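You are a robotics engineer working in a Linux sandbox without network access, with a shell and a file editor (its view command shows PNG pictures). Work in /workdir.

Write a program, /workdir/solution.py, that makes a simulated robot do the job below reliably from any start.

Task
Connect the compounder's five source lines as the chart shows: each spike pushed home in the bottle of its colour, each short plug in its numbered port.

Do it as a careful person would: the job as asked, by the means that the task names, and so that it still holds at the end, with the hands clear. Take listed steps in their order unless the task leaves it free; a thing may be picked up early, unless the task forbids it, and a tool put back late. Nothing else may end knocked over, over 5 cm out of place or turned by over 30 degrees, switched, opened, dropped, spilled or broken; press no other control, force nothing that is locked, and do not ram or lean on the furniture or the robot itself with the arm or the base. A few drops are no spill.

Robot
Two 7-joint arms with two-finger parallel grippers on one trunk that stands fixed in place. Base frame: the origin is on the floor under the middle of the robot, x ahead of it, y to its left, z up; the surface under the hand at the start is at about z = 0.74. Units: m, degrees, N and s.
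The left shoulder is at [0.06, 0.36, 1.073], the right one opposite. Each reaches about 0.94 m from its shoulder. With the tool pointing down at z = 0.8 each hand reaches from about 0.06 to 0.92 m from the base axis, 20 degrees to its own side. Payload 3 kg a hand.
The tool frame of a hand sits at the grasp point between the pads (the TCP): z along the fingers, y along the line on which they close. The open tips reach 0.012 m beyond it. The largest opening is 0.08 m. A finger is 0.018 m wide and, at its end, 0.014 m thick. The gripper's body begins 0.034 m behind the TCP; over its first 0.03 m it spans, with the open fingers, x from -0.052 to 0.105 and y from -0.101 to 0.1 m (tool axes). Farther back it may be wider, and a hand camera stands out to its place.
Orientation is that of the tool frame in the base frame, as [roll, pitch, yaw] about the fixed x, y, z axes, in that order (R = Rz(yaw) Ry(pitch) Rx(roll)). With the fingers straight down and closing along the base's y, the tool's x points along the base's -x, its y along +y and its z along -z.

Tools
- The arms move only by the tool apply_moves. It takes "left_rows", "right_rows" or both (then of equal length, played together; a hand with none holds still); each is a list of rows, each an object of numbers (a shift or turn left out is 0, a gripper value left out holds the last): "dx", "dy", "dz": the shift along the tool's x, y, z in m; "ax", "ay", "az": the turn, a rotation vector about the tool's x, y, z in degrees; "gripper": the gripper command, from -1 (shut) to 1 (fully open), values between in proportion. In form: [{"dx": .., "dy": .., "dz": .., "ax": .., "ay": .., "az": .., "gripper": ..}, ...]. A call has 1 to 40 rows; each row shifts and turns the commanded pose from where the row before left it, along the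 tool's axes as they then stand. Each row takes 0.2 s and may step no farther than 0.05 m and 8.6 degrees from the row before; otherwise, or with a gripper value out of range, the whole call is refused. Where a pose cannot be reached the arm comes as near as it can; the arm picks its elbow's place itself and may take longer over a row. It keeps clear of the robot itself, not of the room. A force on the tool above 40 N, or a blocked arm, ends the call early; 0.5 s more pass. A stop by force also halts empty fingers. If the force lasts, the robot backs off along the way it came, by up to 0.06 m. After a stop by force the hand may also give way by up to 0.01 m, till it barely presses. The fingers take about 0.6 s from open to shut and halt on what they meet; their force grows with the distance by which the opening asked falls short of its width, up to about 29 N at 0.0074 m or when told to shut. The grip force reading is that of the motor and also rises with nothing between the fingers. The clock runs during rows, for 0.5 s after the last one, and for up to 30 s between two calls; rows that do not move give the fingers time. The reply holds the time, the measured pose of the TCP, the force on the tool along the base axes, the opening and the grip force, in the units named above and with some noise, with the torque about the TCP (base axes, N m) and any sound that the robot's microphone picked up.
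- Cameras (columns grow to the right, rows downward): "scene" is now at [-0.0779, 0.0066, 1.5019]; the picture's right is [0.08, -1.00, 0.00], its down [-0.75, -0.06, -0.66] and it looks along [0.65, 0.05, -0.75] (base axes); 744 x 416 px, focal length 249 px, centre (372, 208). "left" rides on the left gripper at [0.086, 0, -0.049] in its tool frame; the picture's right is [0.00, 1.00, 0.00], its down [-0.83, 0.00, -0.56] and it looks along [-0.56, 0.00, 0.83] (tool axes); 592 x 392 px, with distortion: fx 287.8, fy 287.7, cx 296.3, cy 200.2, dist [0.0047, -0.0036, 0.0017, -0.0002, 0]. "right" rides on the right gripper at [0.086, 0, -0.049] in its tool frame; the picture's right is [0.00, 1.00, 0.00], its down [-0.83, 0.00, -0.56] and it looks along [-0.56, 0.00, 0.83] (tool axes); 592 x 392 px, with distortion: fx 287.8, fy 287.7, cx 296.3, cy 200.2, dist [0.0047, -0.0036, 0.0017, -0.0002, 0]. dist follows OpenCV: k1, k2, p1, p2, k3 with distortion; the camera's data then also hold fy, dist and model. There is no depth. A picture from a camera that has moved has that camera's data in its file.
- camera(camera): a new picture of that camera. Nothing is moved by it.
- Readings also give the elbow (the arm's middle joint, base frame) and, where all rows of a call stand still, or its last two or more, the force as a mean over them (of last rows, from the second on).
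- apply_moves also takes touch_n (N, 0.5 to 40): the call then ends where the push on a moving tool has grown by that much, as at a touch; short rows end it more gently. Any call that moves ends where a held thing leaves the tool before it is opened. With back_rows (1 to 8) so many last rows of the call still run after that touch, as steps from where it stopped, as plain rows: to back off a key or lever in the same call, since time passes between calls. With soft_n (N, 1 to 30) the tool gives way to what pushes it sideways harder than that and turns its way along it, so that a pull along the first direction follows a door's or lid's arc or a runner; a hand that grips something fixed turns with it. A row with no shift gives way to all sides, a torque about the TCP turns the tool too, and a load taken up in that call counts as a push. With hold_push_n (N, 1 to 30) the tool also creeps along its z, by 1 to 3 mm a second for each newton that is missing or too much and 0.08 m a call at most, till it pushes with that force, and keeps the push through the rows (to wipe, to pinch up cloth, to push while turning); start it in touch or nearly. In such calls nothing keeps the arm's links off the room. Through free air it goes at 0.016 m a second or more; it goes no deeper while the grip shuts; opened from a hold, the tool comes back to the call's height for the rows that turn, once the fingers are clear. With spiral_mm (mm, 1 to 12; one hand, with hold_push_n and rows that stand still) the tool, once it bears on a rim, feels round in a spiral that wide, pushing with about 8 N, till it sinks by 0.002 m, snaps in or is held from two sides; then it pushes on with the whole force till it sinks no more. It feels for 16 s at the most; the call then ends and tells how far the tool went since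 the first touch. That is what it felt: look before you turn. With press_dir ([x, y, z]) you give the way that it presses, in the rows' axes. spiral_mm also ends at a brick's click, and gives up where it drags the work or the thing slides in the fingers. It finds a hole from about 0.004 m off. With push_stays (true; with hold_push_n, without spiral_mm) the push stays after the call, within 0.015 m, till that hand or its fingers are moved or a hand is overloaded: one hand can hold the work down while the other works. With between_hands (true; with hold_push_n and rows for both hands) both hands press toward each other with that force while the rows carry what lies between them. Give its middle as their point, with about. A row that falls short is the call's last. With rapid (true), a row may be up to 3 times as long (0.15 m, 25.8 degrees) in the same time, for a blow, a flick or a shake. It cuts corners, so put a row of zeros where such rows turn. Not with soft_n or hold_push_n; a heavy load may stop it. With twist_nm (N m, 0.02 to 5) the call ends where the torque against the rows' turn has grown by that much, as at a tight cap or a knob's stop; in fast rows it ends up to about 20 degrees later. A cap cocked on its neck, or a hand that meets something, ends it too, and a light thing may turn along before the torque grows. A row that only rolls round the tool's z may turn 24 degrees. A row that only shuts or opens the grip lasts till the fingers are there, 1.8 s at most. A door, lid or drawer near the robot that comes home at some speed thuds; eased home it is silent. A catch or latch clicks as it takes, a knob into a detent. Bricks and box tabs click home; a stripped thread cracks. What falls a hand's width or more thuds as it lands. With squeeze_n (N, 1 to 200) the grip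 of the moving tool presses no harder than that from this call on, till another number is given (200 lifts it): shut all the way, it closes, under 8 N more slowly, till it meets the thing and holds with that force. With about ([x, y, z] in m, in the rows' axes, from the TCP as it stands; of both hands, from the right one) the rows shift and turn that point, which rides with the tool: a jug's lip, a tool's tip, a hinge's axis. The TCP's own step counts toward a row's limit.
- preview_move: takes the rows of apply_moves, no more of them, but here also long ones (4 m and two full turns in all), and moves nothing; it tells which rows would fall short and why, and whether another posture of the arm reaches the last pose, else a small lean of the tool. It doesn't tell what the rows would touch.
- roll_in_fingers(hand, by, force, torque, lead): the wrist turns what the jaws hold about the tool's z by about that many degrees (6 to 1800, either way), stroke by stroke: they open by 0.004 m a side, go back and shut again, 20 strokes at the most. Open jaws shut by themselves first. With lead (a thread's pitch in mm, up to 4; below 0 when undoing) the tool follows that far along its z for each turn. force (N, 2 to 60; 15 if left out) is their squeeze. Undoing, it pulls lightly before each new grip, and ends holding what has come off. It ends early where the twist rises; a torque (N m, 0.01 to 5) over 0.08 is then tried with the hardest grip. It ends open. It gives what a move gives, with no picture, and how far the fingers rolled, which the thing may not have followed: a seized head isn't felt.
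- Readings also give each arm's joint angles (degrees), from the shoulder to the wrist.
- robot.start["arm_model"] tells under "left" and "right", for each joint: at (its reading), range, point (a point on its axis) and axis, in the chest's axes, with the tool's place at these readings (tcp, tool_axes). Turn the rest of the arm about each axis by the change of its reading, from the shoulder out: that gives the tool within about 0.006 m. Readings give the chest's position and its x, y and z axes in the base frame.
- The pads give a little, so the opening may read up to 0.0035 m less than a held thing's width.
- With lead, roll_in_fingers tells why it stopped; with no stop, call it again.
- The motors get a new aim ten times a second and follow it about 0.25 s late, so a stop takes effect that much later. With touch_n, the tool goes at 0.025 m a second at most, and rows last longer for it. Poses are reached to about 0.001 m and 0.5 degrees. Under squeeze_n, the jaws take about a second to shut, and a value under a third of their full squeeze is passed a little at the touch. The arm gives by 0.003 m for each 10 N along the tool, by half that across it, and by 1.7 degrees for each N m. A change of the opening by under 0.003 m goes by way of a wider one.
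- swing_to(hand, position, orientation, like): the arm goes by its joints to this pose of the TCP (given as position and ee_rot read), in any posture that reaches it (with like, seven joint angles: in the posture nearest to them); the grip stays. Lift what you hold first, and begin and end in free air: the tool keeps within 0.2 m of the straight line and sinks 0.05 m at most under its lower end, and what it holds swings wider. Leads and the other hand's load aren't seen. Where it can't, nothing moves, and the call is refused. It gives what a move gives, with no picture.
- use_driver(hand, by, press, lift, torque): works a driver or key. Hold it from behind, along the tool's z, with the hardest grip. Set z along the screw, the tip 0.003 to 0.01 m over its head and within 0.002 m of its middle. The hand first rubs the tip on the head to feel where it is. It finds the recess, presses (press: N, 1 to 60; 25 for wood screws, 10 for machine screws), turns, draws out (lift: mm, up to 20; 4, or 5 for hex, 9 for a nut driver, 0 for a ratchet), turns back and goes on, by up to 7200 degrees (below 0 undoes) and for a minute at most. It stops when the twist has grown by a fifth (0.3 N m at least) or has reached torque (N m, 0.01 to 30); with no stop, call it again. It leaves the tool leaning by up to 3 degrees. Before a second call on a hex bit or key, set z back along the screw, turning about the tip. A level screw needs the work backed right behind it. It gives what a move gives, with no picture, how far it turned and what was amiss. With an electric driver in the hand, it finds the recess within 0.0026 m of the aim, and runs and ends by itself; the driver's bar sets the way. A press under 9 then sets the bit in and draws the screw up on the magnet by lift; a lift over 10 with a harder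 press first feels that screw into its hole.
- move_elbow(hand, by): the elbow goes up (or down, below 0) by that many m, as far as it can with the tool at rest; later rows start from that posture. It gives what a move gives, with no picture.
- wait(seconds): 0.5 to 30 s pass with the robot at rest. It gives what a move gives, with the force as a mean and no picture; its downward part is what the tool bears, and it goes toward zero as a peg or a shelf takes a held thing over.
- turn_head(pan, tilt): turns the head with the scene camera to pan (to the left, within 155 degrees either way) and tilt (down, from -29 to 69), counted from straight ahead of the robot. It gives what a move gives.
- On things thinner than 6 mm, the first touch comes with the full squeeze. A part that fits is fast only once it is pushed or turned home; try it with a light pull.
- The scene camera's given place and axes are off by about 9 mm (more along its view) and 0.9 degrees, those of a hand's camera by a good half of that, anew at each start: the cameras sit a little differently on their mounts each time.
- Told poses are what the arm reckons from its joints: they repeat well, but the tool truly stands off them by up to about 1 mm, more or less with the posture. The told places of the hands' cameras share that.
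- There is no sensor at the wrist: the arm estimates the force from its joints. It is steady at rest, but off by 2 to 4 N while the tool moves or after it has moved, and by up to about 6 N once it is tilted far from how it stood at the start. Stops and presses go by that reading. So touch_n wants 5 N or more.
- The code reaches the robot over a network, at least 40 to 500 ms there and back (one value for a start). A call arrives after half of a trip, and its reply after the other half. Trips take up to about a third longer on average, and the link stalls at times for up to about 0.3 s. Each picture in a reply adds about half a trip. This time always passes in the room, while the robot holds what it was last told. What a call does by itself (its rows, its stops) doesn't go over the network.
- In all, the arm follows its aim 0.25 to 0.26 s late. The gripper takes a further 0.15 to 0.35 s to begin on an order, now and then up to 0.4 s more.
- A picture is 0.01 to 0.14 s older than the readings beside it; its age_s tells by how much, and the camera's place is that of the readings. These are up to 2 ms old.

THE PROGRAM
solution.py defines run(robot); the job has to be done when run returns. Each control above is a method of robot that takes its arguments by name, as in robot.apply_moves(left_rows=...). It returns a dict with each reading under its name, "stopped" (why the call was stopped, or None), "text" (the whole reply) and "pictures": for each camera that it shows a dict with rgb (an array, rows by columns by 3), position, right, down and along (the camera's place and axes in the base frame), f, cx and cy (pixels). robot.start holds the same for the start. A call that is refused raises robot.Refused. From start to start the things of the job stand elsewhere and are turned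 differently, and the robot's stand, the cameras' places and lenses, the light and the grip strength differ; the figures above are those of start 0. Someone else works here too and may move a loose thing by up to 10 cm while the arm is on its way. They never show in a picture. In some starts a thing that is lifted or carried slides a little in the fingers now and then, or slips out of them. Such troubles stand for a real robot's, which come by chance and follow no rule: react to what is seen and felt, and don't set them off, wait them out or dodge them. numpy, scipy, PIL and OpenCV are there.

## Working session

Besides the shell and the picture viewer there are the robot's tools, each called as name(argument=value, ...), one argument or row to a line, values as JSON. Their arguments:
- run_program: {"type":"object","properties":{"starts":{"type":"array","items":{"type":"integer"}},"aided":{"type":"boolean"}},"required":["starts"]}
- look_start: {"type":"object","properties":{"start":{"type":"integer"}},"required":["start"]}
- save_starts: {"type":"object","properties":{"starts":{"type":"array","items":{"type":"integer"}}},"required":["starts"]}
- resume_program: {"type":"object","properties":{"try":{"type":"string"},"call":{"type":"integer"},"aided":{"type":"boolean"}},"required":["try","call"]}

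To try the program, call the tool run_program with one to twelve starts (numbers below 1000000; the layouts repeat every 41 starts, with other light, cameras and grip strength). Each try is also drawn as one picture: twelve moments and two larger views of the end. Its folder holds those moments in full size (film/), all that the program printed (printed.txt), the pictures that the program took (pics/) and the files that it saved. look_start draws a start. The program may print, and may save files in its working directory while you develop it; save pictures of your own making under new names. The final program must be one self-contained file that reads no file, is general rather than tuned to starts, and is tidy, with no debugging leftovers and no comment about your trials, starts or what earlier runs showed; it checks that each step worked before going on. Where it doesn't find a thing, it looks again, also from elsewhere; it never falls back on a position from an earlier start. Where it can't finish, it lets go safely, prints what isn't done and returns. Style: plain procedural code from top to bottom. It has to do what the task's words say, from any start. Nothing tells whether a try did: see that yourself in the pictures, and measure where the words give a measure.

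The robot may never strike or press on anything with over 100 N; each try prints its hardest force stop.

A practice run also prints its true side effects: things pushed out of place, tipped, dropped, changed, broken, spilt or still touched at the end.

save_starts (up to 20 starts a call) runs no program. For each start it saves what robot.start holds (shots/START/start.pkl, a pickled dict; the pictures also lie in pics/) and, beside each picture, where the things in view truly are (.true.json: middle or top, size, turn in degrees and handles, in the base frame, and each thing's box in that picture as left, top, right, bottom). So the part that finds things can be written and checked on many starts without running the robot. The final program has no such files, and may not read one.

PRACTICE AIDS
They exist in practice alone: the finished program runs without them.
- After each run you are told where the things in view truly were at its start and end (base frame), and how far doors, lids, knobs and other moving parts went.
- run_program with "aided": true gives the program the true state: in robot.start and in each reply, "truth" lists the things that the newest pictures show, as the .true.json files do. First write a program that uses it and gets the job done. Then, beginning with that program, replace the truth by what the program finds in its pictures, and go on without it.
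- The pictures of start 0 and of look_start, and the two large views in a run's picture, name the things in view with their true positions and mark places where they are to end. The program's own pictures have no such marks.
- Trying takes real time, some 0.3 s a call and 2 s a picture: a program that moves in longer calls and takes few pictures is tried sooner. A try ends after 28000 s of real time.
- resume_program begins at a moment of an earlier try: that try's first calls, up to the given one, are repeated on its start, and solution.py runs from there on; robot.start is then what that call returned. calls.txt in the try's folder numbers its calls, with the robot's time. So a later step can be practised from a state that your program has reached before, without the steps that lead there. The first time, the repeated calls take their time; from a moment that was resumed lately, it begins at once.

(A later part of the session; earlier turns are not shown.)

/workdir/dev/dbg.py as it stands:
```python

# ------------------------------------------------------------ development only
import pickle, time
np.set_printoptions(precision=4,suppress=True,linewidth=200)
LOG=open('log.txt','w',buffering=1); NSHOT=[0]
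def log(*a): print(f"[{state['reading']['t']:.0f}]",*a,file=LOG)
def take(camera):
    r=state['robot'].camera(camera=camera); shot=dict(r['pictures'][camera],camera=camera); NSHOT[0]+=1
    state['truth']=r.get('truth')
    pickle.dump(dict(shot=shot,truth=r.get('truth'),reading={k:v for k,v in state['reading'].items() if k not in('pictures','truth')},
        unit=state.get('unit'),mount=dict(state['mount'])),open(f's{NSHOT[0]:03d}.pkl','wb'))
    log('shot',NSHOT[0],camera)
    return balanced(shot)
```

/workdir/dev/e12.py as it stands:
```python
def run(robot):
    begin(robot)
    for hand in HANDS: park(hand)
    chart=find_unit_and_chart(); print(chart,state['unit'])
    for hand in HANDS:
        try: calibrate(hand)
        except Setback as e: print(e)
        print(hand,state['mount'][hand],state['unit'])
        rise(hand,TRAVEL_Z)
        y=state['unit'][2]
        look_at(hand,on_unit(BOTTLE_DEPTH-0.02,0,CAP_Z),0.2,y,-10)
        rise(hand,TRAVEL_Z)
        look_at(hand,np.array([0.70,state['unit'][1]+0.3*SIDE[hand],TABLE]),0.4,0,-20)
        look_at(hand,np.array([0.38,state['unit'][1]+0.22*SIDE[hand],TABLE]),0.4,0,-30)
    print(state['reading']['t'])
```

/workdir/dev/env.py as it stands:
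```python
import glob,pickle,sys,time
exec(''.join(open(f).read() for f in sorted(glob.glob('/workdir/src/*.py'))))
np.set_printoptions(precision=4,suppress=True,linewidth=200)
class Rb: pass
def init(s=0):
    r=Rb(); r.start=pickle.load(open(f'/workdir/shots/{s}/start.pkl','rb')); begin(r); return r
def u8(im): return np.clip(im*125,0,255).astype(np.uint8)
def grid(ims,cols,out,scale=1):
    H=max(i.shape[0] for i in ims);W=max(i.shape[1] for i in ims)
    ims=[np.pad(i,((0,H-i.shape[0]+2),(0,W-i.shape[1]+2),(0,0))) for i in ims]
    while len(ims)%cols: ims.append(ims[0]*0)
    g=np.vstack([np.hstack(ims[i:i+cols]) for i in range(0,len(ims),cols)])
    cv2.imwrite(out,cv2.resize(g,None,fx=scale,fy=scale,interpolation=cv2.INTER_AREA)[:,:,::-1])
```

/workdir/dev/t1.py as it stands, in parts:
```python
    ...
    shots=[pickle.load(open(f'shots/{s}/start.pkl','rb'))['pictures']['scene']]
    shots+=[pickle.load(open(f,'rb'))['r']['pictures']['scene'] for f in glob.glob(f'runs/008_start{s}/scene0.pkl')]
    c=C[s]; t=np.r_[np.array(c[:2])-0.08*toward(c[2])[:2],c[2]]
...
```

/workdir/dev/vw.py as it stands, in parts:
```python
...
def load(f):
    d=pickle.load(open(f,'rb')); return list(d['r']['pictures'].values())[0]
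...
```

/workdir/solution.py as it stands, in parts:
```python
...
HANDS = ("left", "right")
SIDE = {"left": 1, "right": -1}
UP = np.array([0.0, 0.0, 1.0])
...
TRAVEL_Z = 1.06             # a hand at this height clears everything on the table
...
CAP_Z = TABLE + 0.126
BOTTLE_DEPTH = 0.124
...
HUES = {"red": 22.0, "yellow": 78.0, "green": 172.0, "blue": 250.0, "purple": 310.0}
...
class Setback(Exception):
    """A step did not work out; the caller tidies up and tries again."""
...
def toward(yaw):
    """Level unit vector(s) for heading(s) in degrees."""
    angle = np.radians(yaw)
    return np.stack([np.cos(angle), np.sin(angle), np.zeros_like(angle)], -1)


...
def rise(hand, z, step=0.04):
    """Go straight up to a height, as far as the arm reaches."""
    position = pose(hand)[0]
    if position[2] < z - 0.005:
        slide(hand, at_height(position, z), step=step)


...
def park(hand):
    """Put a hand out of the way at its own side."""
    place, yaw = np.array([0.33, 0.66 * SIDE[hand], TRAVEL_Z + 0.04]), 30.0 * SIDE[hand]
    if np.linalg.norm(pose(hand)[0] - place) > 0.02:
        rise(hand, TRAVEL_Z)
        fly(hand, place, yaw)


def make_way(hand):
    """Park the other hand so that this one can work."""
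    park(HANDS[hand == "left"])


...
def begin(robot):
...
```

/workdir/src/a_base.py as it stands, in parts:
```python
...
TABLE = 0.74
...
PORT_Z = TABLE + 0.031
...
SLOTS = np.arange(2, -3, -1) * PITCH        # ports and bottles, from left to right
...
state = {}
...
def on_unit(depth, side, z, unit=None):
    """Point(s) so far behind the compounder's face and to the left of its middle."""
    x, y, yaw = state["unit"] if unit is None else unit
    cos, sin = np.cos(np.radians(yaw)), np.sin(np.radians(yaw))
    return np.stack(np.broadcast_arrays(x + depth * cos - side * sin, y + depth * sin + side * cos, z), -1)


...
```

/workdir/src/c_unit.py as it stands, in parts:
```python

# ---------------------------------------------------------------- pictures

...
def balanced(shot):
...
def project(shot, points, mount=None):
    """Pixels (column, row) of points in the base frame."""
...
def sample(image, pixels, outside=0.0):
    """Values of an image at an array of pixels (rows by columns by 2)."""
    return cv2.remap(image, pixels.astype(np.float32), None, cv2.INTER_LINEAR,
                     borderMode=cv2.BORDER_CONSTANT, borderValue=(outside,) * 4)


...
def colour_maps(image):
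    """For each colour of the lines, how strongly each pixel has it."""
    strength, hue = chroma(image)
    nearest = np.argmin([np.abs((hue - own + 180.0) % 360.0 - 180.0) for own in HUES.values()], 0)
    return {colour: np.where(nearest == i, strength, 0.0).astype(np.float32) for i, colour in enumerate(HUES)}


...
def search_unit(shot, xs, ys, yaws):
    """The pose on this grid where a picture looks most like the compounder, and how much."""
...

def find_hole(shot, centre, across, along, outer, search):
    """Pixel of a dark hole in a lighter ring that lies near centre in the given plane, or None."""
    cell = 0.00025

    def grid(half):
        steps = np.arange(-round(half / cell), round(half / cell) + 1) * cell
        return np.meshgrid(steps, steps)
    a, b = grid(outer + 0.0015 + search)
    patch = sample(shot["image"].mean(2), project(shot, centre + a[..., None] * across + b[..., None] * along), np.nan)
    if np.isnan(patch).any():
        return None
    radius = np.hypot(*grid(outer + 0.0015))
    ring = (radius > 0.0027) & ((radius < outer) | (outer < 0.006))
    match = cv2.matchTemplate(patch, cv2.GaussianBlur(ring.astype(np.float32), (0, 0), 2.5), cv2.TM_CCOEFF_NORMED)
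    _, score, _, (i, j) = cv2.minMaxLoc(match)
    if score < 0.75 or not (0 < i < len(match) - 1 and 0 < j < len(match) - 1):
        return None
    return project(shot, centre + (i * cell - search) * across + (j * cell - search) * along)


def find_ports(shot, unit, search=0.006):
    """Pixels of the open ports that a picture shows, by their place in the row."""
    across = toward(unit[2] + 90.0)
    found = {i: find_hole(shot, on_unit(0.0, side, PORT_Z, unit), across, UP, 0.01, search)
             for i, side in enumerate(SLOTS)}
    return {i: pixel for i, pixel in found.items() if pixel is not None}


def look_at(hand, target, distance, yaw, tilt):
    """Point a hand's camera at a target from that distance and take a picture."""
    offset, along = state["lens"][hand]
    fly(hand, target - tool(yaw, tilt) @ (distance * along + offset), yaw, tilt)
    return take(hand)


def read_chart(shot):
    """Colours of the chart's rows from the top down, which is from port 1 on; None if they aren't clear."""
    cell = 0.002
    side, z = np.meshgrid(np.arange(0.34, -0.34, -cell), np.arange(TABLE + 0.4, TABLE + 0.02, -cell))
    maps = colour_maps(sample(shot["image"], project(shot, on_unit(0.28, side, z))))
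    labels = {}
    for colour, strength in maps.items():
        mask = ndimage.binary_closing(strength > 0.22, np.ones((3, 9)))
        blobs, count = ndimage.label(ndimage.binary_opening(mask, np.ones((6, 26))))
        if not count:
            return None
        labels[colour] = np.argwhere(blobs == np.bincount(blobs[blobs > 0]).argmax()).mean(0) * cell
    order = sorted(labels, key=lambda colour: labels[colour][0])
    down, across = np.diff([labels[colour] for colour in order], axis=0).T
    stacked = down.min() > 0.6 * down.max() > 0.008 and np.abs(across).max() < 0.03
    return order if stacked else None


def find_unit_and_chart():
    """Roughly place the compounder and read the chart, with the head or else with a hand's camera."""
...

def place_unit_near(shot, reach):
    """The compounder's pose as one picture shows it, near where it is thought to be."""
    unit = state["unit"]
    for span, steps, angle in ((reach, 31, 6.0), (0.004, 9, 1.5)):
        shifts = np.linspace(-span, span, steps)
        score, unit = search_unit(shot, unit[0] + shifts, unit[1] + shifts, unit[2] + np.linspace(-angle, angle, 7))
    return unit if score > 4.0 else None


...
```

View /workdir/v/a.png

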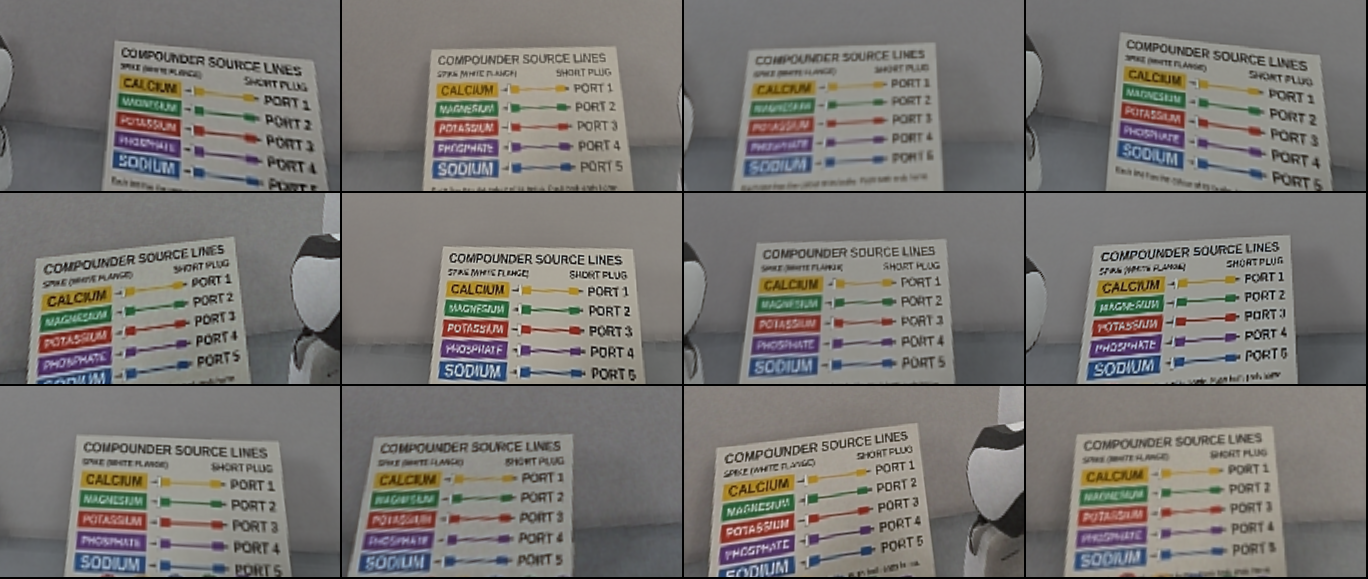

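```bash
cd /workdir; python - <<'E'
import re
p='src/c_unit.py'; s=open(p).read()
a=s.index("    cell = 0.002\n    side, z"); b=s.index("    order = sorted(labels")
s=s[:a]+'''    cell = 0.002
    x, y, _ = on_unit(0.22, 0.0, 0.0)
    side, z = np.meshgrid(np.arange(0.3, -0.3, -cell), np.arange(TABLE + 0.4, TABLE + 0.04, -cell))
    maps = colour_maps(sample(shot["image"], project(shot, on_unit(0.0, side, z, (x, y, 0.0)))))
    labels = {}
    for colour, strength in maps.items():
        block = cv2.GaussianBlur(cv2.blur(np.clip(strength - 0.1, 0.0, 0.3), (55, 13)), (0, 0), 1.5)
        if block.max() < 0.07:
            return None
        labels[colour] = np.array(np.unravel_index(block.argmax(), block.shape)) * cell
'''+s[b:]
open(p,'w').write(s)
p='src/a_base.py'; s=open(p).read()
s=re.sub(r'HUES = .*','HUES = {"red": 30.0, "yellow": 75.0, "green": 162.0, "blue": 247.0, "purple": 310.0}',s); open(p,'w').write(s)
exec(open('dev/env.py').read())
for s in range(20):
    r=init(s); out=[]
    for sh in [r.start['pictures']['scene']]+[pickle.load(open(f,'rb'))['r']['pictures']['scene'] for f in glob.glob(f'runs/008_start{s}/scene0.pkl')]:
        sh=balanced(dict(sh,camera='scene'))
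        sc,state['unit']=search_unit(sh,np.arange(0.4,0.85,0.006),np.arange(-0.35,0.35,0.006),np.arange(-32,33,4))
        c=read_chart(sh); out.append(c and ''.join(x[0] for x in c))
    print(s,out,end='; ')
E
cat src/*.py dev/dbg.py dev/e12.py > solution.py
```

```text
0 ['ygrpb', 'ygrpb']; 1 [None, 'ygrpb']; 2 [None, 'ygrpb']; 3 ['ygrpb']; 4 ['ygrpb', 'ygrpb']; 5 ['ygrpb', 'ygrpb']; 6 ['ygrpb']; 7 ['ygrpb', 'ygrpb']; 8 [None, 'ygrpb']; 9 ['ygrpb', 'ygrpb']; 10 [None]; 11 [None, 'ygrpb']; 12 [None]; 13 [None]; 14 ['ygrpb']; 15 ['ygrpb']; 16 [None, 'ygrpb']; 17 [None, 'ygrpb']; 18 [None]; 19 [None, 'ygrpb']; 
```

run_program(
  starts=[0,2,5,9],
  aided=true,
)

```text
start 0: the program ran to its end; ended at 83 s after 51 calls; force stops 0; side effects: none; picture: runs/016_start0/film.png
truly, at the start (base frame, m): red source line middle [0.536, -0.242, 0.743]; red line spike middle [0.664, -0.271, 0.747], turned -113.0 degrees; red line plug middle [0.645, -0.311, 0.746], turned -113.0 degrees; yellow source line middle [0.496, 0.404, 0.743]; yellow line spike middle [0.624, 0.374, 0.747], turned -113.0 degrees; yellow line plug middle [0.605, 0.335, 0.746], turned -113.0 degrees; blue source line middle [0.648, -0.331, 0.743]; blue line spike middle [0.78, -0.323, 0.747], turned -118.0 degrees; blue line plug middle [0.757, -0.361, 0.746], turned -118.0 degrees; green source line middle [0.635, -0.211, 0.743]; green line spike middle [0.745, -0.178, 0.747], turned -61.0 degrees; green line plug middle [0.764, -0.218, 0.746], turned -61.0 degrees; purple source line middle [0.614, 0.255, 0.743]; purple line spike middle [0.742, 0.286, 0.747], turned -86.0 degrees; purple line plug middle [0.743, 0.242, 0.746], turned -86.0 degrees; potassium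 bottle middle [0.688, 0.152, 0.814], turned -80.0 degrees
truly, at the end (base frame, m): red source line middle [0.536, -0.242, 0.743]; red line spike middle [0.664, -0.271, 0.747], turned -113.0 degrees; red line plug middle [0.645, -0.311, 0.746], turned -113.0 degrees; yellow source line middle [0.496, 0.404, 0.743]; yellow line spike middle [0.624, 0.374, 0.747], turned -113.0 degrees; yellow line plug middle [0.605, 0.335, 0.746], turned -113.0 degrees; blue source line middle [0.648, -0.331, 0.743]; green source line middle [0.635, -0.211, 0.743]; green line spike middle [0.745, -0.178, 0.747], turned -61.0 degrees; purple source line middle [0.614, 0.255, 0.743]; phosphate bottle middle [0.729, -0.072, 0.814], turned -80.0 degrees; nutrition compounder middle [0.665, 0.032, 0.771], turned -80.0 degrees; magnesium bottle middle [0.719, -0.016, 0.814], turned -80.0 degrees; yellow vial adapter middle [0.6, 0.585, 0.754], turned 90.0 degrees
['yellow', 'green', 'red', 'purple', 'blue'] [ 0.586 -0.002 12.   ]
the left camera could not be calibrated on the ports
left [0. 0. 0. 0. 0. 0.] [ 0.593  0.015 12.   ]
right [-0.0005 -0.0009 -0.0041 -0.0008  0.0053  0.0006] [ 0.5858  0.0174 10.322 ]
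82.0

start 2: the program crashed; ended at 73 s after 44 calls; force stops 0; side effects: none; picture: runs/016_start2/film.png
truly, at the start (base frame, m): red source line middle [0.776, -0.177, 0.743]; red line spike middle [0.906, -0.156, 0.747], turned -91.0 degrees; red line plug middle [0.903, -0.2, 0.746], turned -91.0 degrees; yellow source line middle [0.63, 0.45, 0.744]; yellow line spike middle [0.756, 0.493, 0.747], turned -79.0 degrees; yellow line plug middle [0.755, 0.46, 0.746], turned -76.0 degrees; blue source line middle [0.736, -0.353, 0.743]; blue line spike middle [0.844, -0.279, 0.747], turned -65.0 degrees; blue line plug middle [0.86, -0.32, 0.746], turned -65.0 degrees; green source line middle [0.626, -0.128, 0.743]; green line spike middle [0.745, -0.071, 0.747], turned -74.0 degrees; green line plug middle [0.754, -0.114, 0.746], turned -74.0 degrees; purple source line middle [0.671, 0.385, 0.744]; purple line spike middle [0.799, 0.372, 0.747], turned -105.0 degrees; purple line plug middle [0.789, 0.329, 0.746], turned -105.0 degrees; potassium bottle middle [0.776, 0.247, 0.814], turned -88.0 degrees
truly, at the end (base frame, m): red source line middle [0.776, -0.177, 0.743]; red line spike middle [0.906, -0.156, 0.747], turned -91.0 degrees; red line plug middle [0.903, -0.2, 0.746], turned -91.0 degrees; yellow source line middle [0.63, 0.45, 0.744]; yellow line spike middle [0.756, 0.493, 0.747], turned -79.0 degrees; yellow line plug middle [0.755, 0.46, 0.746], turned -76.0 degrees; green source line middle [0.626, -0.128, 0.743]; green line spike middle [0.745, -0.071, 0.747], turned -74.0 degrees; green line plug middle [0.754, -0.114, 0.746], turned -74.0 degrees; purple source line middle [0.671, 0.385, 0.744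]; purple line spike middle [0.799, 0.372, 0.747], turned -105.0 degrees; purple line plug middle [0.789, 0.329, 0.746], turned -105.0 degrees; sodium bottle middle [0.779, 0.133, 0.814], turned -88.0 degrees; magnesium bottle middle [0.781, 0.076, 0.814], turned -88.0 degrees; calcium bottle middle [0.778, 0.19, 0.814], turned -88.0 degrees; nutrition compounder middle [0.735, 0.132, 0.771], turned -88.0 degrees
['yellow', 'green', 'red', 'purple', 'blue'] [0.664 0.142 0.   ]
left [-0.0056 -0.0046 -0.0026 -0.0065 -0.0026 -0.0181] [0.6555 0.1269 1.7363]
right [ 0.0029 -0.0049 -0.0012 -0.0059 -0.0077  0.0144] [0.6541 0.1282 1.7227]
Traceback (most recent call last):
  File "solution.py", line 506, in run
    look_at(hand,on_unit(BOTTLE_DEPTH-0.02,0,CAP_Z),0.2,y,-10)
    ~~~~~~~^^^^^^^^^^^^^^^^^^^^^^^^^^^^^^^^^^^^^^^^^^^^^^^^^^^
  File "solution.py", line 392, in look_at
    fly(hand, target - tool(yaw, tilt) @ (distance * along + offset), yaw, tilt)
    ~~~^^^^^^^^^^^^^^^^^^^^^^^^^^^^^^^^^^^^^^^^^^^^^^^^^^^^^^^^^^^^^^^^^^^^^^^^^
  File "solution.py", line 234, in fly
    check_arrival(hand, unstopped, goal)
    ~~~~~~~~~~~~~^^^^^^^^^^^^^^^^^^^^^^^
  File "solution.py", line 215, in check_arrival
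    raise Setback(f"the {hand} hand fell short of its goal")
<run_path>.Setback: the right hand fell short of its goal

start 5: the program crashed; ended at 31 s after 19 calls; force stops 0; side effects: none; picture: runs/016_start5/film.png
truly, at the start (base frame, m): red source line middle [0.524, -0.431, 0.743]; red line spike middle [0.629, -0.353, 0.747], turned -63.0 degrees; red line plug middle [0.647, -0.394, 0.746], turned -63.0 degrees; yellow source line middle [0.535, 0.192, 0.743]; yellow line spike middle [0.629, 0.284, 0.747], turned -56.0 degrees; yellow line plug middle [0.652, 0.246, 0.746], turned -56.0 degrees; blue source line middle [0.649, -0.454, 0.743]; blue line spike middle [0.761, -0.385, 0.747], turned -68.0 degrees; blue line plug middle [0.775, -0.427, 0.746], turned -68.0 degrees; green source line middle [0.598, -0.288, 0.743]; green line spike middle [0.727, -0.268, 0.747], turned -91.0 degrees; green line plug middle [0.724, -0.312, 0.746], turned -91.0 degrees; purple source line middle [0.596, 0.121, 0.743]; purple line spike middle [0.71, 0.185, 0.747], turned -70.0 degrees; purple line plug middle [0.723, 0.143, 0.746], turned -70.0 degrees; potassium bottle middle [0.768, 0.031, 0.814], turned -103.0 degrees
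truly, at the end (base frame, m): red source line middle [0.524, -0.431, 0.743]; red line spike middle [0.629, -0.353, 0.747], turned -63.0 degrees; red line plug middle [0.647, -0.394, 0.746], turned -63.0 degrees; yellow source line middle [0.535, 0.192, 0.743]; yellow line spike middle [0.629, 0.284, 0.747], turned -56.0 degrees; yellow line plug middle [0.652, 0.246, 0.746], turned -56.0 degrees; blue source line middle [0.649, -0.454, 0.743]; blue line spike middle [0.761, -0.385, 0.747], turned -68.0 degrees; blue line plug middle [0.775, -0.427, 0.746], turned -68.0 degrees; green source line middle [0.598, -0.288, 0.743]; green line spike middle [0.727, -0.268, 0.747], turned -91.0 degrees; green line plug middle [0.724, -0.312, 0.746], turned -91.0 degrees; purple source line middle [0.596, 0.121, 0.743]; purple line spike middle [0.71, 0.185, 0.747], turned -70.0 degrees; sodium bottle middle [0.743, -0.08, 0.814], turned -103.0 degrees; magnesium bottle middle [0.731, -0.135, 0.814], turned -103.0 degrees
['yellow', 'green', 'red', 'purple', 'blue'] [  0.61  -0.05 -12.  ]
left [-0.0019  0.0037  0.0003  0.0023  0.0033 -0.0012] [  0.6201  -0.0546 -12.5656]
Traceback (most recent call last):
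  File "solution.py", line 506, in run
    look_at(hand,on_unit(BOTTLE_DEPTH-0.02,0,CAP_Z),0.2,y,-10)
    ~~~~~~~^^^^^^^^^^^^^^^^^^^^^^^^^^^^^^^^^^^^^^^^^^^^^^^^^^^
  File "solution.py", line 392, in look_at
    fly(hand, target - tool(yaw, tilt) @ (distance * along + offset), yaw, tilt)
    ~~~^^^^^^^^^^^^^^^^^^^^^^^^^^^^^^^^^^^^^^^^^^^^^^^^^^^^^^^^^^^^^^^^^^^^^^^^^
  File "solution.py", line 234, in fly
    check_arrival(hand, unstopped, goal)
    ~~~~~~~~~~~~~^^^^^^^^^^^^^^^^^^^^^^^
  File "solution.py", line 215, in check_arrival
    raise Setback(f"the {hand} hand fell short of its goal")
<run_path>.Setback: the left hand fell short of its goal

start 9: the program crashed; ended at 64 s after 45 calls; force stops 0; side effects: none; picture: runs/016_start9/film.png
truly, at the start (base frame, m): red source line middle [0.724, -0.2, 0.743]; red line spike middle [0.85, -0.165, 0.747], turned -85.0 degrees; red line plug middle [0.852, -0.209, 0.746], turned -85.0 degrees; yellow source line middle [0.788, 0.392, 0.743]; yellow line spike middle [0.916, 0.426, 0.747], turned -84.0 degrees; blue source line middle [0.658, -0.344, 0.743]; blue line spike middle [0.744, -0.245, 0.747], turned -51.0 degrees; blue line plug middle [0.77, -0.28, 0.746], turned -51.0 degrees; green source line middle [0.574, -0.041, 0.743]; green line spike middle [0.701, -0.071, 0.747], turned -113.0 degrees; green line plug middle [0.682, -0.111, 0.746], turned -113.0 degrees; purple source line middle [0.676, 0.351, 0.744]; purple line spike middle [0.806, 0.388, 0.747], turned -82.0 degrees; purple line plug middle [0.802, 0.336, 0.746], turned -83.0 degrees; phosphate bottle middle [0.754, 0.016, 0.814], turned -95.0 degrees; magnesium bottle middle [0.759, 0.073, 0.814], turned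 -95.0 degrees
truly, at the end (base frame, m): red source line middle [0.724, -0.2, 0.743]; red line spike middle [0.85, -0.165, 0.747], turned -85.0 degrees; red line plug middle [0.852, -0.209, 0.746], turned -85.0 degrees; yellow source line middle [0.788, 0.392, 0.743]; yellow line spike middle [0.916, 0.426, 0.747], turned -84.0 degrees; yellow line plug middle [0.916, 0.38, 0.746], turned -84.0 degrees; green source line middle [0.574, -0.041, 0.743]; green line spike middle [0.701, -0.071, 0.747], turned -113.0 degrees; green line plug middle [0.682, -0.111, 0.746], turned -113.0 degrees; purple source line middle [0.676, 0.351, 0.744]; purple line spike middle [0.806, 0.388, 0.747], turned -82.0 degrees; purple line plug middle [0.802, 0.336, 0.746], turned -83.0 degrees; sodium bottle middle [0.764, 0.129, 0.814], turned -95.0 degrees; magnesium bottle middle [0.759, 0.073, 0.814], turned -95.0 degrees; calcium bottle middle [0.768, 0.186, 0.814], turned -95.0 degrees; nutrition compounder middle [0.72, 0.133, 0.771], turned -95.0 degrees
['yellow', 'green', 'red', 'purple', 'blue'] [ 0.658  0.148 -4.   ]
left [-0.0023 -0.0032 -0.0071 -0.0159 -0.0145 -0.003 ] [ 0.641   0.1382 -4.8102]
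the right camera could not be calibrated on the ports
right [0. 0. 0. 0. 0. 0.] [ 0.635   0.1432 -4.8102]
Traceback (most recent call last):
  File "solution.py", line 506, in run
    look_at(hand,on_unit(BOTTLE_DEPTH-0.02,0,CAP_Z),0.2,y,-10)
    ~~~~~~~^^^^^^^^^^^^^^^^^^^^^^^^^^^^^^^^^^^^^^^^^^^^^^^^^^^
  File "solution.py", line 392, in look_at
    fly(hand, target - tool(yaw, tilt) @ (distance * along + offset), yaw, tilt)
    ~~~^^^^^^^^^^^^^^^^^^^^^^^^^^^^^^^^^^^^^^^^^^^^^^^^^^^^^^^^^^^^^^^^^^^^^^^^^
  File "solution.py", line 234, in fly
    check_arrival(hand, unstopped, goal)
    ~~~~~~~~~~~~~^^^^^^^^^^^^^^^^^^^^^^^
  File "solution.py", line 215, in check_arrival
    raise Setback(f"the {hand} hand fell short of its goal")
<run_path>.Setback: the right hand fell short of its goal
```

```bash
cd /workdir; cat >> dev/env.py <<'E'
def shot_of(f):
    d=pickle.load(open(f,'rb')); d['shot']=balanced(d['shot']); return d
E
python - <<'E'
exec(open('dev/env.py').read())
init(0); ims=[]
for run,rg in (('016_start0',range(2,9)),('016_start9',range(10,17))):
    for k in rg:
        d=shot_of(f'runs/{run}/s{k:03d}.pkl'); sh=d['shot']; state['unit']=d['unit']
        unit=state['unit']
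        for span, steps, angle in ((0.04, 31, 6.0), (0.004, 9, 1.5)):
            shifts = np.linspace(-span, span, steps)
            score, unit = search_unit(sh, unit[0] + shifts, unit[1] + shifts, unit[2] + np.linspace(-angle, angle, 7))
        px=find_ports(sh,unit); print(run,k,sh['camera'],round(score,2),unit,list(px))
        im=u8(sh['image'])
        for p in project(sh,on_unit(0.0,SLOTS,PORT_Z,unit)): cv2.circle(im,tuple(int(x) for x in p),2,(255,0,0),-1)
        ims.append(im)
grid(ims,4,'v/a.png',0.7)
E
```

```text
016_start0 2 left 5.83 [ 0.593  0.015 12.   ] [0, 1, 2, 3]
016_start0 3 left 3.54 [ 0.5913 -0.003  10.    ] [3, 4]
016_start0 4 left 5.19 [ 0.5893  0.0177 11.5   ] [0, 1, 2]
016_start0 5 left 2.66 [ 0.5957  0.0227 12.5   ] [0, 1, 2, 3]
016_start0 6 left 5.97 [ 0.5913  0.015  12.5   ] [0, 1, 2]
016_start0 7 left 5.45 [ 0.593   0.0123 10.    ] [1, 2]
016_start0 8 left 5.54 [ 0.5983  0.016  11.    ] [2]
016_start9 10 left 0.36 [ 0.6383  0.1418 -3.8102] []
016_start9 11 left -1.05 [ 0.6746  0.1685 -1.8102] []
016_start9 12 right 5.41 [ 0.643   0.1378 -3.8102] [3, 4]
016_start9 13 right 2.63 [ 0.6453  0.1422 -6.3102] [1, 2, 3, 4]
016_start9 14 right 5.42 [ 0.6346  0.1425 -4.3102] [1, 2, 3, 4]
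016_start9 15 right 2.6 [ 0.6376  0.1432 -2.3102] [1, 2, 3]
016_start9 16 right 6.14 [ 0.6313  0.1442 -4.3102] [0, 1, 2, 3, 4]
```

View /workdir/v/a.png

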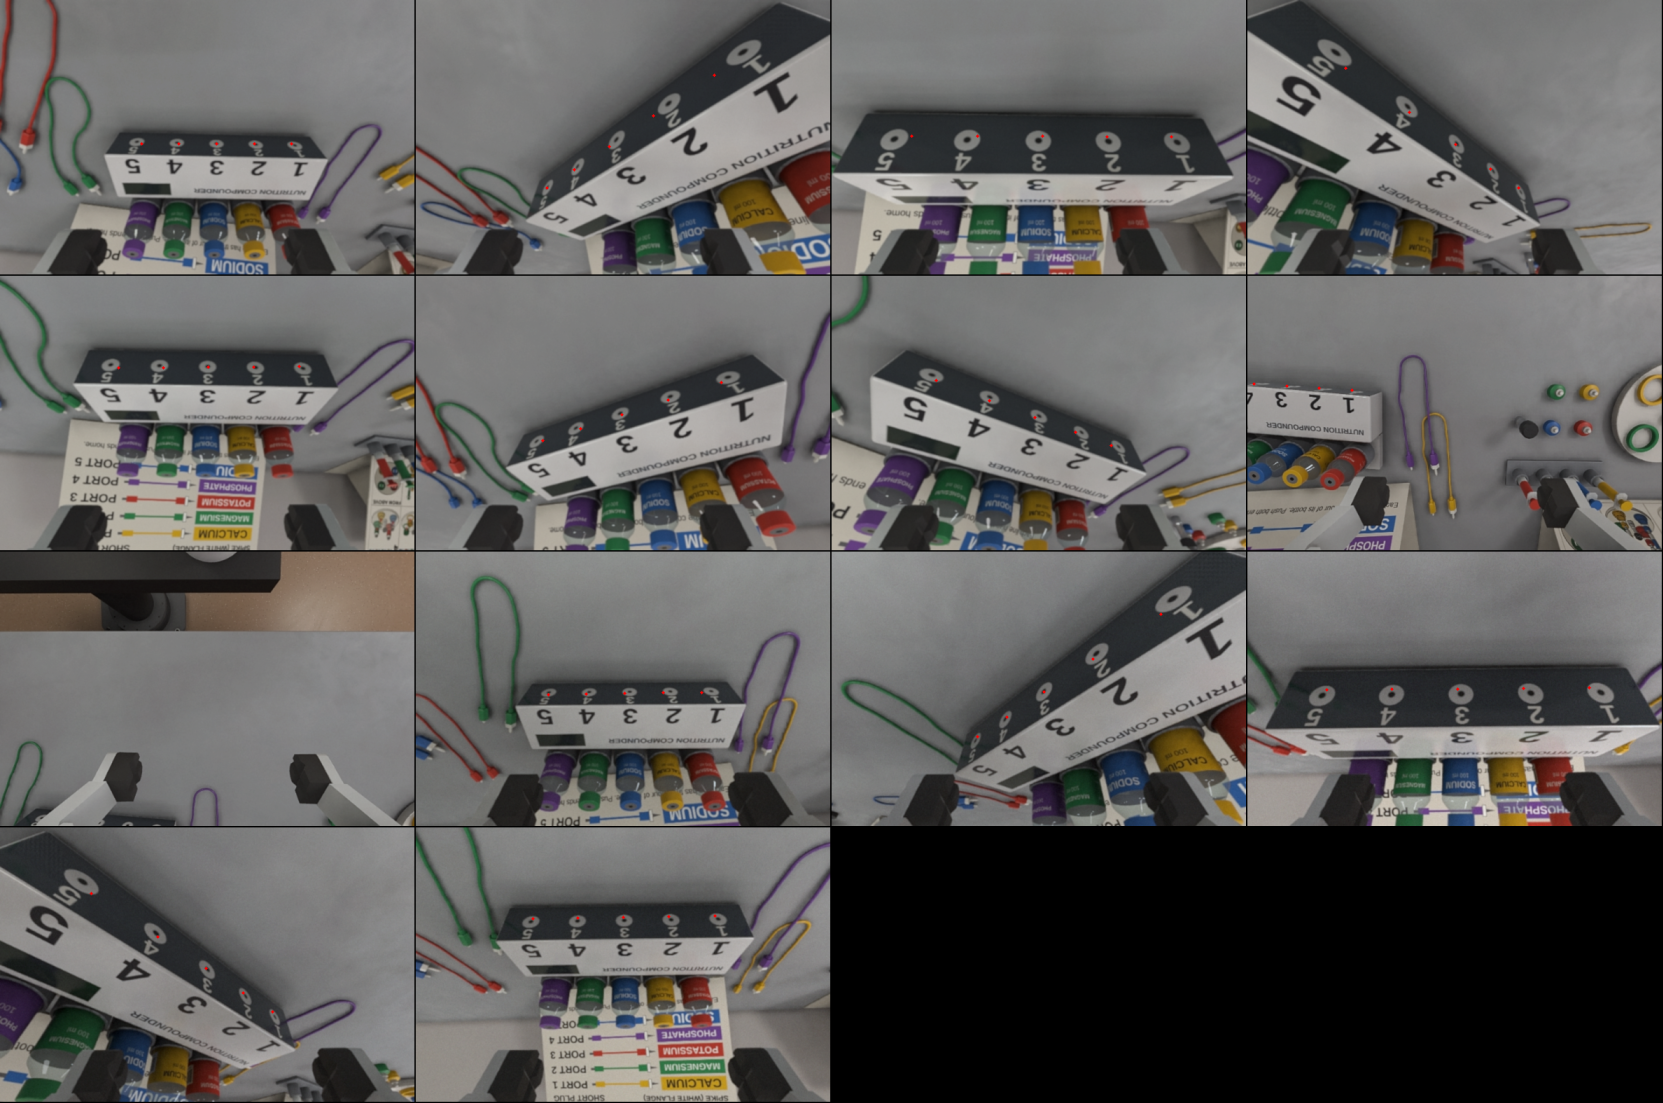

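```bash
cd /workdir; python - <<'E'
p='src/c_unit.py'; s=open(p).read()
a=s.index("def find_ports"); b=s.index("def look_at")
s=s[:a]+'''def find_ports(shot, search):
    """Pixels of the open ports that a picture shows, by their place in the row."""
    across = toward(state["unit"][2] + 90.0)
    found = {i: find_hole(shot, on_unit(0.0, side, PORT_Z), across, UP, search) for i, side in enumerate(SLOTS)}
    return {i: pixel for i, pixel in found.items() if pixel is not None}


'''+s[b:]
a=s.index("def find_hole"); b=s.index("def find_ports")
s=s[:a]+'''def find_ring(shot, image, centre, across, along, radii, search):
    """The middle of a bright ring that lies near centre in the plane of two axes, or None."""
    cell = 0.00025

    def grid(half):
        steps = np.arange(-round(half / cell), round(half / cell) + 1) * cell
        return np.meshgrid(steps, steps)
    inner, outer, rim = radii
    a, b = grid(rim + search)
    patch = sample(image, project(shot, centre + a[..., None] * across + b[..., None] * along))
    radius = np.hypot(*grid(rim))
    ring = cv2.GaussianBlur(((radius > inner) & (radius < outer)).astype(np.float32), (0, 0), 2.5)
    match = cv2.matchTemplate(patch, ring, cv2.TM_CCOEFF_NORMED)
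    _, score, _, (i, j) = cv2.minMaxLoc(match)
    if score < 0.75 or not (0 < i < len(match) - 1 and 0 < j < len(match) - 1):
        return None
    return centre + (i * cell - search) * across + (j * cell - search) * along


'''+s[b:]
s=s.replace('''    found = {i: find_hole(shot, on_unit(0.0, side, PORT_Z), across, UP, search) for i, side in enumerate(SLOTS)}
    return {i: pixel for i, pixel in found.items() if pixel is not None}''','''    found = [find_ring(shot, shot["image"].mean(2), on_unit(0.0, side, PORT_Z), across, UP,
                       (0.0027, 0.01, 0.0115), search) for side in SLOTS]
    return {i: project(shot, point) for i, point in enumerate(found) if point is not None}''')
a=s.index("def place_unit_near")
s=s[:a]+'''def place_unit(shot):
    """Update the compounder's rough pose from a hand's picture. False if it doesn't show there."""
    unit = state["unit"]
    for span, steps, angle in ((0.1, 67, 6.0), (0.004, 9, 1.5)):
        shifts = np.linspace(-span, span, steps)
        score, unit = search_unit(shot, unit[0] + shifts, unit[1] + shifts, unit[2] + np.linspace(-angle, angle, 7))
    if score > 4.0:
        state["unit"] = unit
    return score > 4.0


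def fit_mount(hand, sightings):
    """Fit a camera's mount and the compounder's pose to pictures of the ports; gives the misfit in pixels."""
    def misfit(values):
        errors = [project(shot, on_unit(0.0, SLOTS[list(pixels)], PORT_Z, values[6:]), values[:6])
                  - list(pixels.values()) for shot, pixels in sightings if pixels]
        return np.concatenate([np.vstack(errors).ravel(), values[:3] / 0.015, values[3:6] / 0.025])
    fit = least_squares(misfit, np.r_[state["mount"][hand], state["unit"]], loss="soft_l1",
                        x_scale=[0.001] * 8 + [0.1])
    state["mount"][hand], state["unit"] = fit.x[:6], fit.x[6:]
    return np.sqrt(np.mean(fit.fun ** 2))


def calibrate(hand):
    """Find how a hand's camera sits, and exactly where the compounder is. Gives the pictures taken."""
    make_way(hand)
    sightings = []
    views = [(0.0, 5.0, 0.28, 0.0), (-40.0, 10.0, 0.21, 0.0), (0.0, 24.0, 0.18, 0.0), (40.0, 10.0, 0.21, 0.0),
             (0.0, 24.0, 0.2, 0.08), (-25.0, 10.0, 0.24, 0.0), (25.0, 10.0, 0.24, 0.0), (0.0, 15.0, 0.22, 0.0)]
    for turn, tilt, distance, aim_above in views:
        shot = look_at(hand, on_unit(0.0, 0.0, PORT_Z + aim_above), distance, state["unit"][2] + turn, tilt)
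        pixels = find_ports(shot, 0.018) if sightings or place_unit(shot) else {}
        if len(pixels) >= 3:
            sightings.append((shot, pixels))
            fit_mount(hand, sightings)
        if len(sightings) >= 5:
            sightings = [(shot, find_ports(shot, 0.004)) for shot, _ in sightings]
            if sum(len(pixels) for _, pixels in sightings) >= 15 and fit_mount(hand, sightings) < 1.0:
                return [shot for shot, _ in sightings]
    raise Setback(f"the {hand} camera could not be calibrated on the ports")


def read_bottles(shots):
    """Colours of the bottles from left to right, by their caps and labels."""
    side = SLOTS[:, None] + np.tile([-0.006, 0.0, 0.006], 2)
    points = on_unit(BOTTLE_DEPTH - np.repeat([0.013, 0.021], 3), side, CAP_Z - np.repeat([0.005, 0.04], 3))
    votes = sum(np.array([strength.sum(1) for strength in colour_maps(sample(shot["image"], project(shot, points)))
                         .values()]) for shot in shots)
    bottles = [list(HUES)[i] for i in votes.argmax(0)]
    if len(set(bottles)) < len(HUES):
        raise Setback("the bottles' colours could not be told apart")
    return bottles

'''
open(p,'w').write(s)
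E
cat > dev/e12.py <<'E'
def run(robot):
    begin(robot)
    for hand in HANDS: park(hand)
    chart=find_unit_and_chart(); log(chart,state['unit'])
    for hand in HANDS:
        try:
            sh=calibrate(hand); log(read_bottles(sh))
        except Setback as e: print(e)
        log(hand,state['mount'][hand],state['unit'])
        rise(hand,TRAVEL_Z)
        look_at(hand,np.array([0.70,state['unit'][1]+0.31*SIDE[hand],TABLE]),0.4,0,-18)
        look_at(hand,np.array([0.38,state['unit'][1]+0.22*SIDE[hand],TABLE]),0.4,0,-30)
E
cat src/*.py dev/dbg.py dev/e12.py > solution.py
python - <<'E'
exec(open('dev/env.py').read())
for run,rg in (('016_start0',range(2,7)),('016_start9',range(12,17))):
    init(0); S=[]
    for k in rg:
        d=shot_of(f'runs/{run}/s{k:03d}.pkl'); sh=d['shot']; h=sh['camera']
        if not S: state['unit']=d['unit']; place_unit(sh)
        px=find_ports(sh,0.018); S.append((sh,px)); print(list(px),fit_mount(h,S),state['mount'][h],state['unit'])
    S=[(sh,find_ports(sh,0.004)) for sh,_ in S]; print([len(p) for _,p in S],fit_mount(h,S),state['mount'][h],state['unit'],read_bottles([s for s,_ in S]))
E
```

```text
[0, 1, 2, 3, 4] 0.19519685304527618 [-0.     -0.0058  0.0093  0.0044  0.002   0.0014] [ 0.5835  0.0119 10.4087]
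[0, 1, 2, 3, 4] 0.1846520758177631 [ 0.0049 -0.0058  0.0108 -0.0017  0.005  -0.0008] [ 0.5844  0.018  10.5315]
[0, 1, 2, 3, 4] 0.20445777967229617 [ 0.0046 -0.0068  0.01   -0.004   0.0088 -0.0032] [ 0.5839  0.0188 10.7832]
[0, 1, 2, 3, 4] 0.3239438178875768 [ 0.0049 -0.0064  0.0105 -0.0037  0.0072 -0.0048] [ 0.5845  0.0186 10.8634]
[0, 1, 2, 3, 4] 0.31627310637419775 [ 0.005  -0.0061  0.0105 -0.0026  0.007  -0.0049] [ 0.5845  0.0186 10.8794]
[5, 5, 5, 5, 5] 0.3296278379061736 [ 0.0051 -0.0062  0.0104 -0.0027  0.0062 -0.0039] [ 0.5845  0.0186 10.8042] ['red', 'yellow', 'blue', 'green', 'purple']
[0, 1, 2, 3, 4] 0.20117256031172373 [ 0.     -0.0061  0.0099  0.0045  0.0007  0.0004] [ 0.6315  0.1453 -4.1967]
[0, 1, 2, 3] 0.22062843363738227 [-0.0055 -0.0001  0.0147  0.001   0.0014  0.0026] [ 0.6395  0.1393 -4.3546]
[0, 1, 2, 3, 4] 0.27548583734604676 [-0.0035 -0.0022  0.0146 -0.0077 -0.0002  0.0038] [ 0.6402  0.1408 -4.385 ]
[0, 1, 2, 3, 4] 0.37256248062778285 [-0.0044 -0.0015  0.0146 -0.0035  0.0004  0.0039] [ 0.6397  0.1402 -4.5052]
[0, 1, 2, 3, 4] 0.35637996585037846 [-0.0045 -0.0014  0.0146 -0.0029  0.0006  0.0059] [ 0.6397  0.1402 -4.5981]
[5, 5, 5, 5, 5] 0.3654348838214052 [-0.0044 -0.0015  0.0145 -0.0037 -0.0003  0.0062] [ 0.6398  0.1402 -4.6385] ['red', 'yellow', 'blue', 'green', 'purple']
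```

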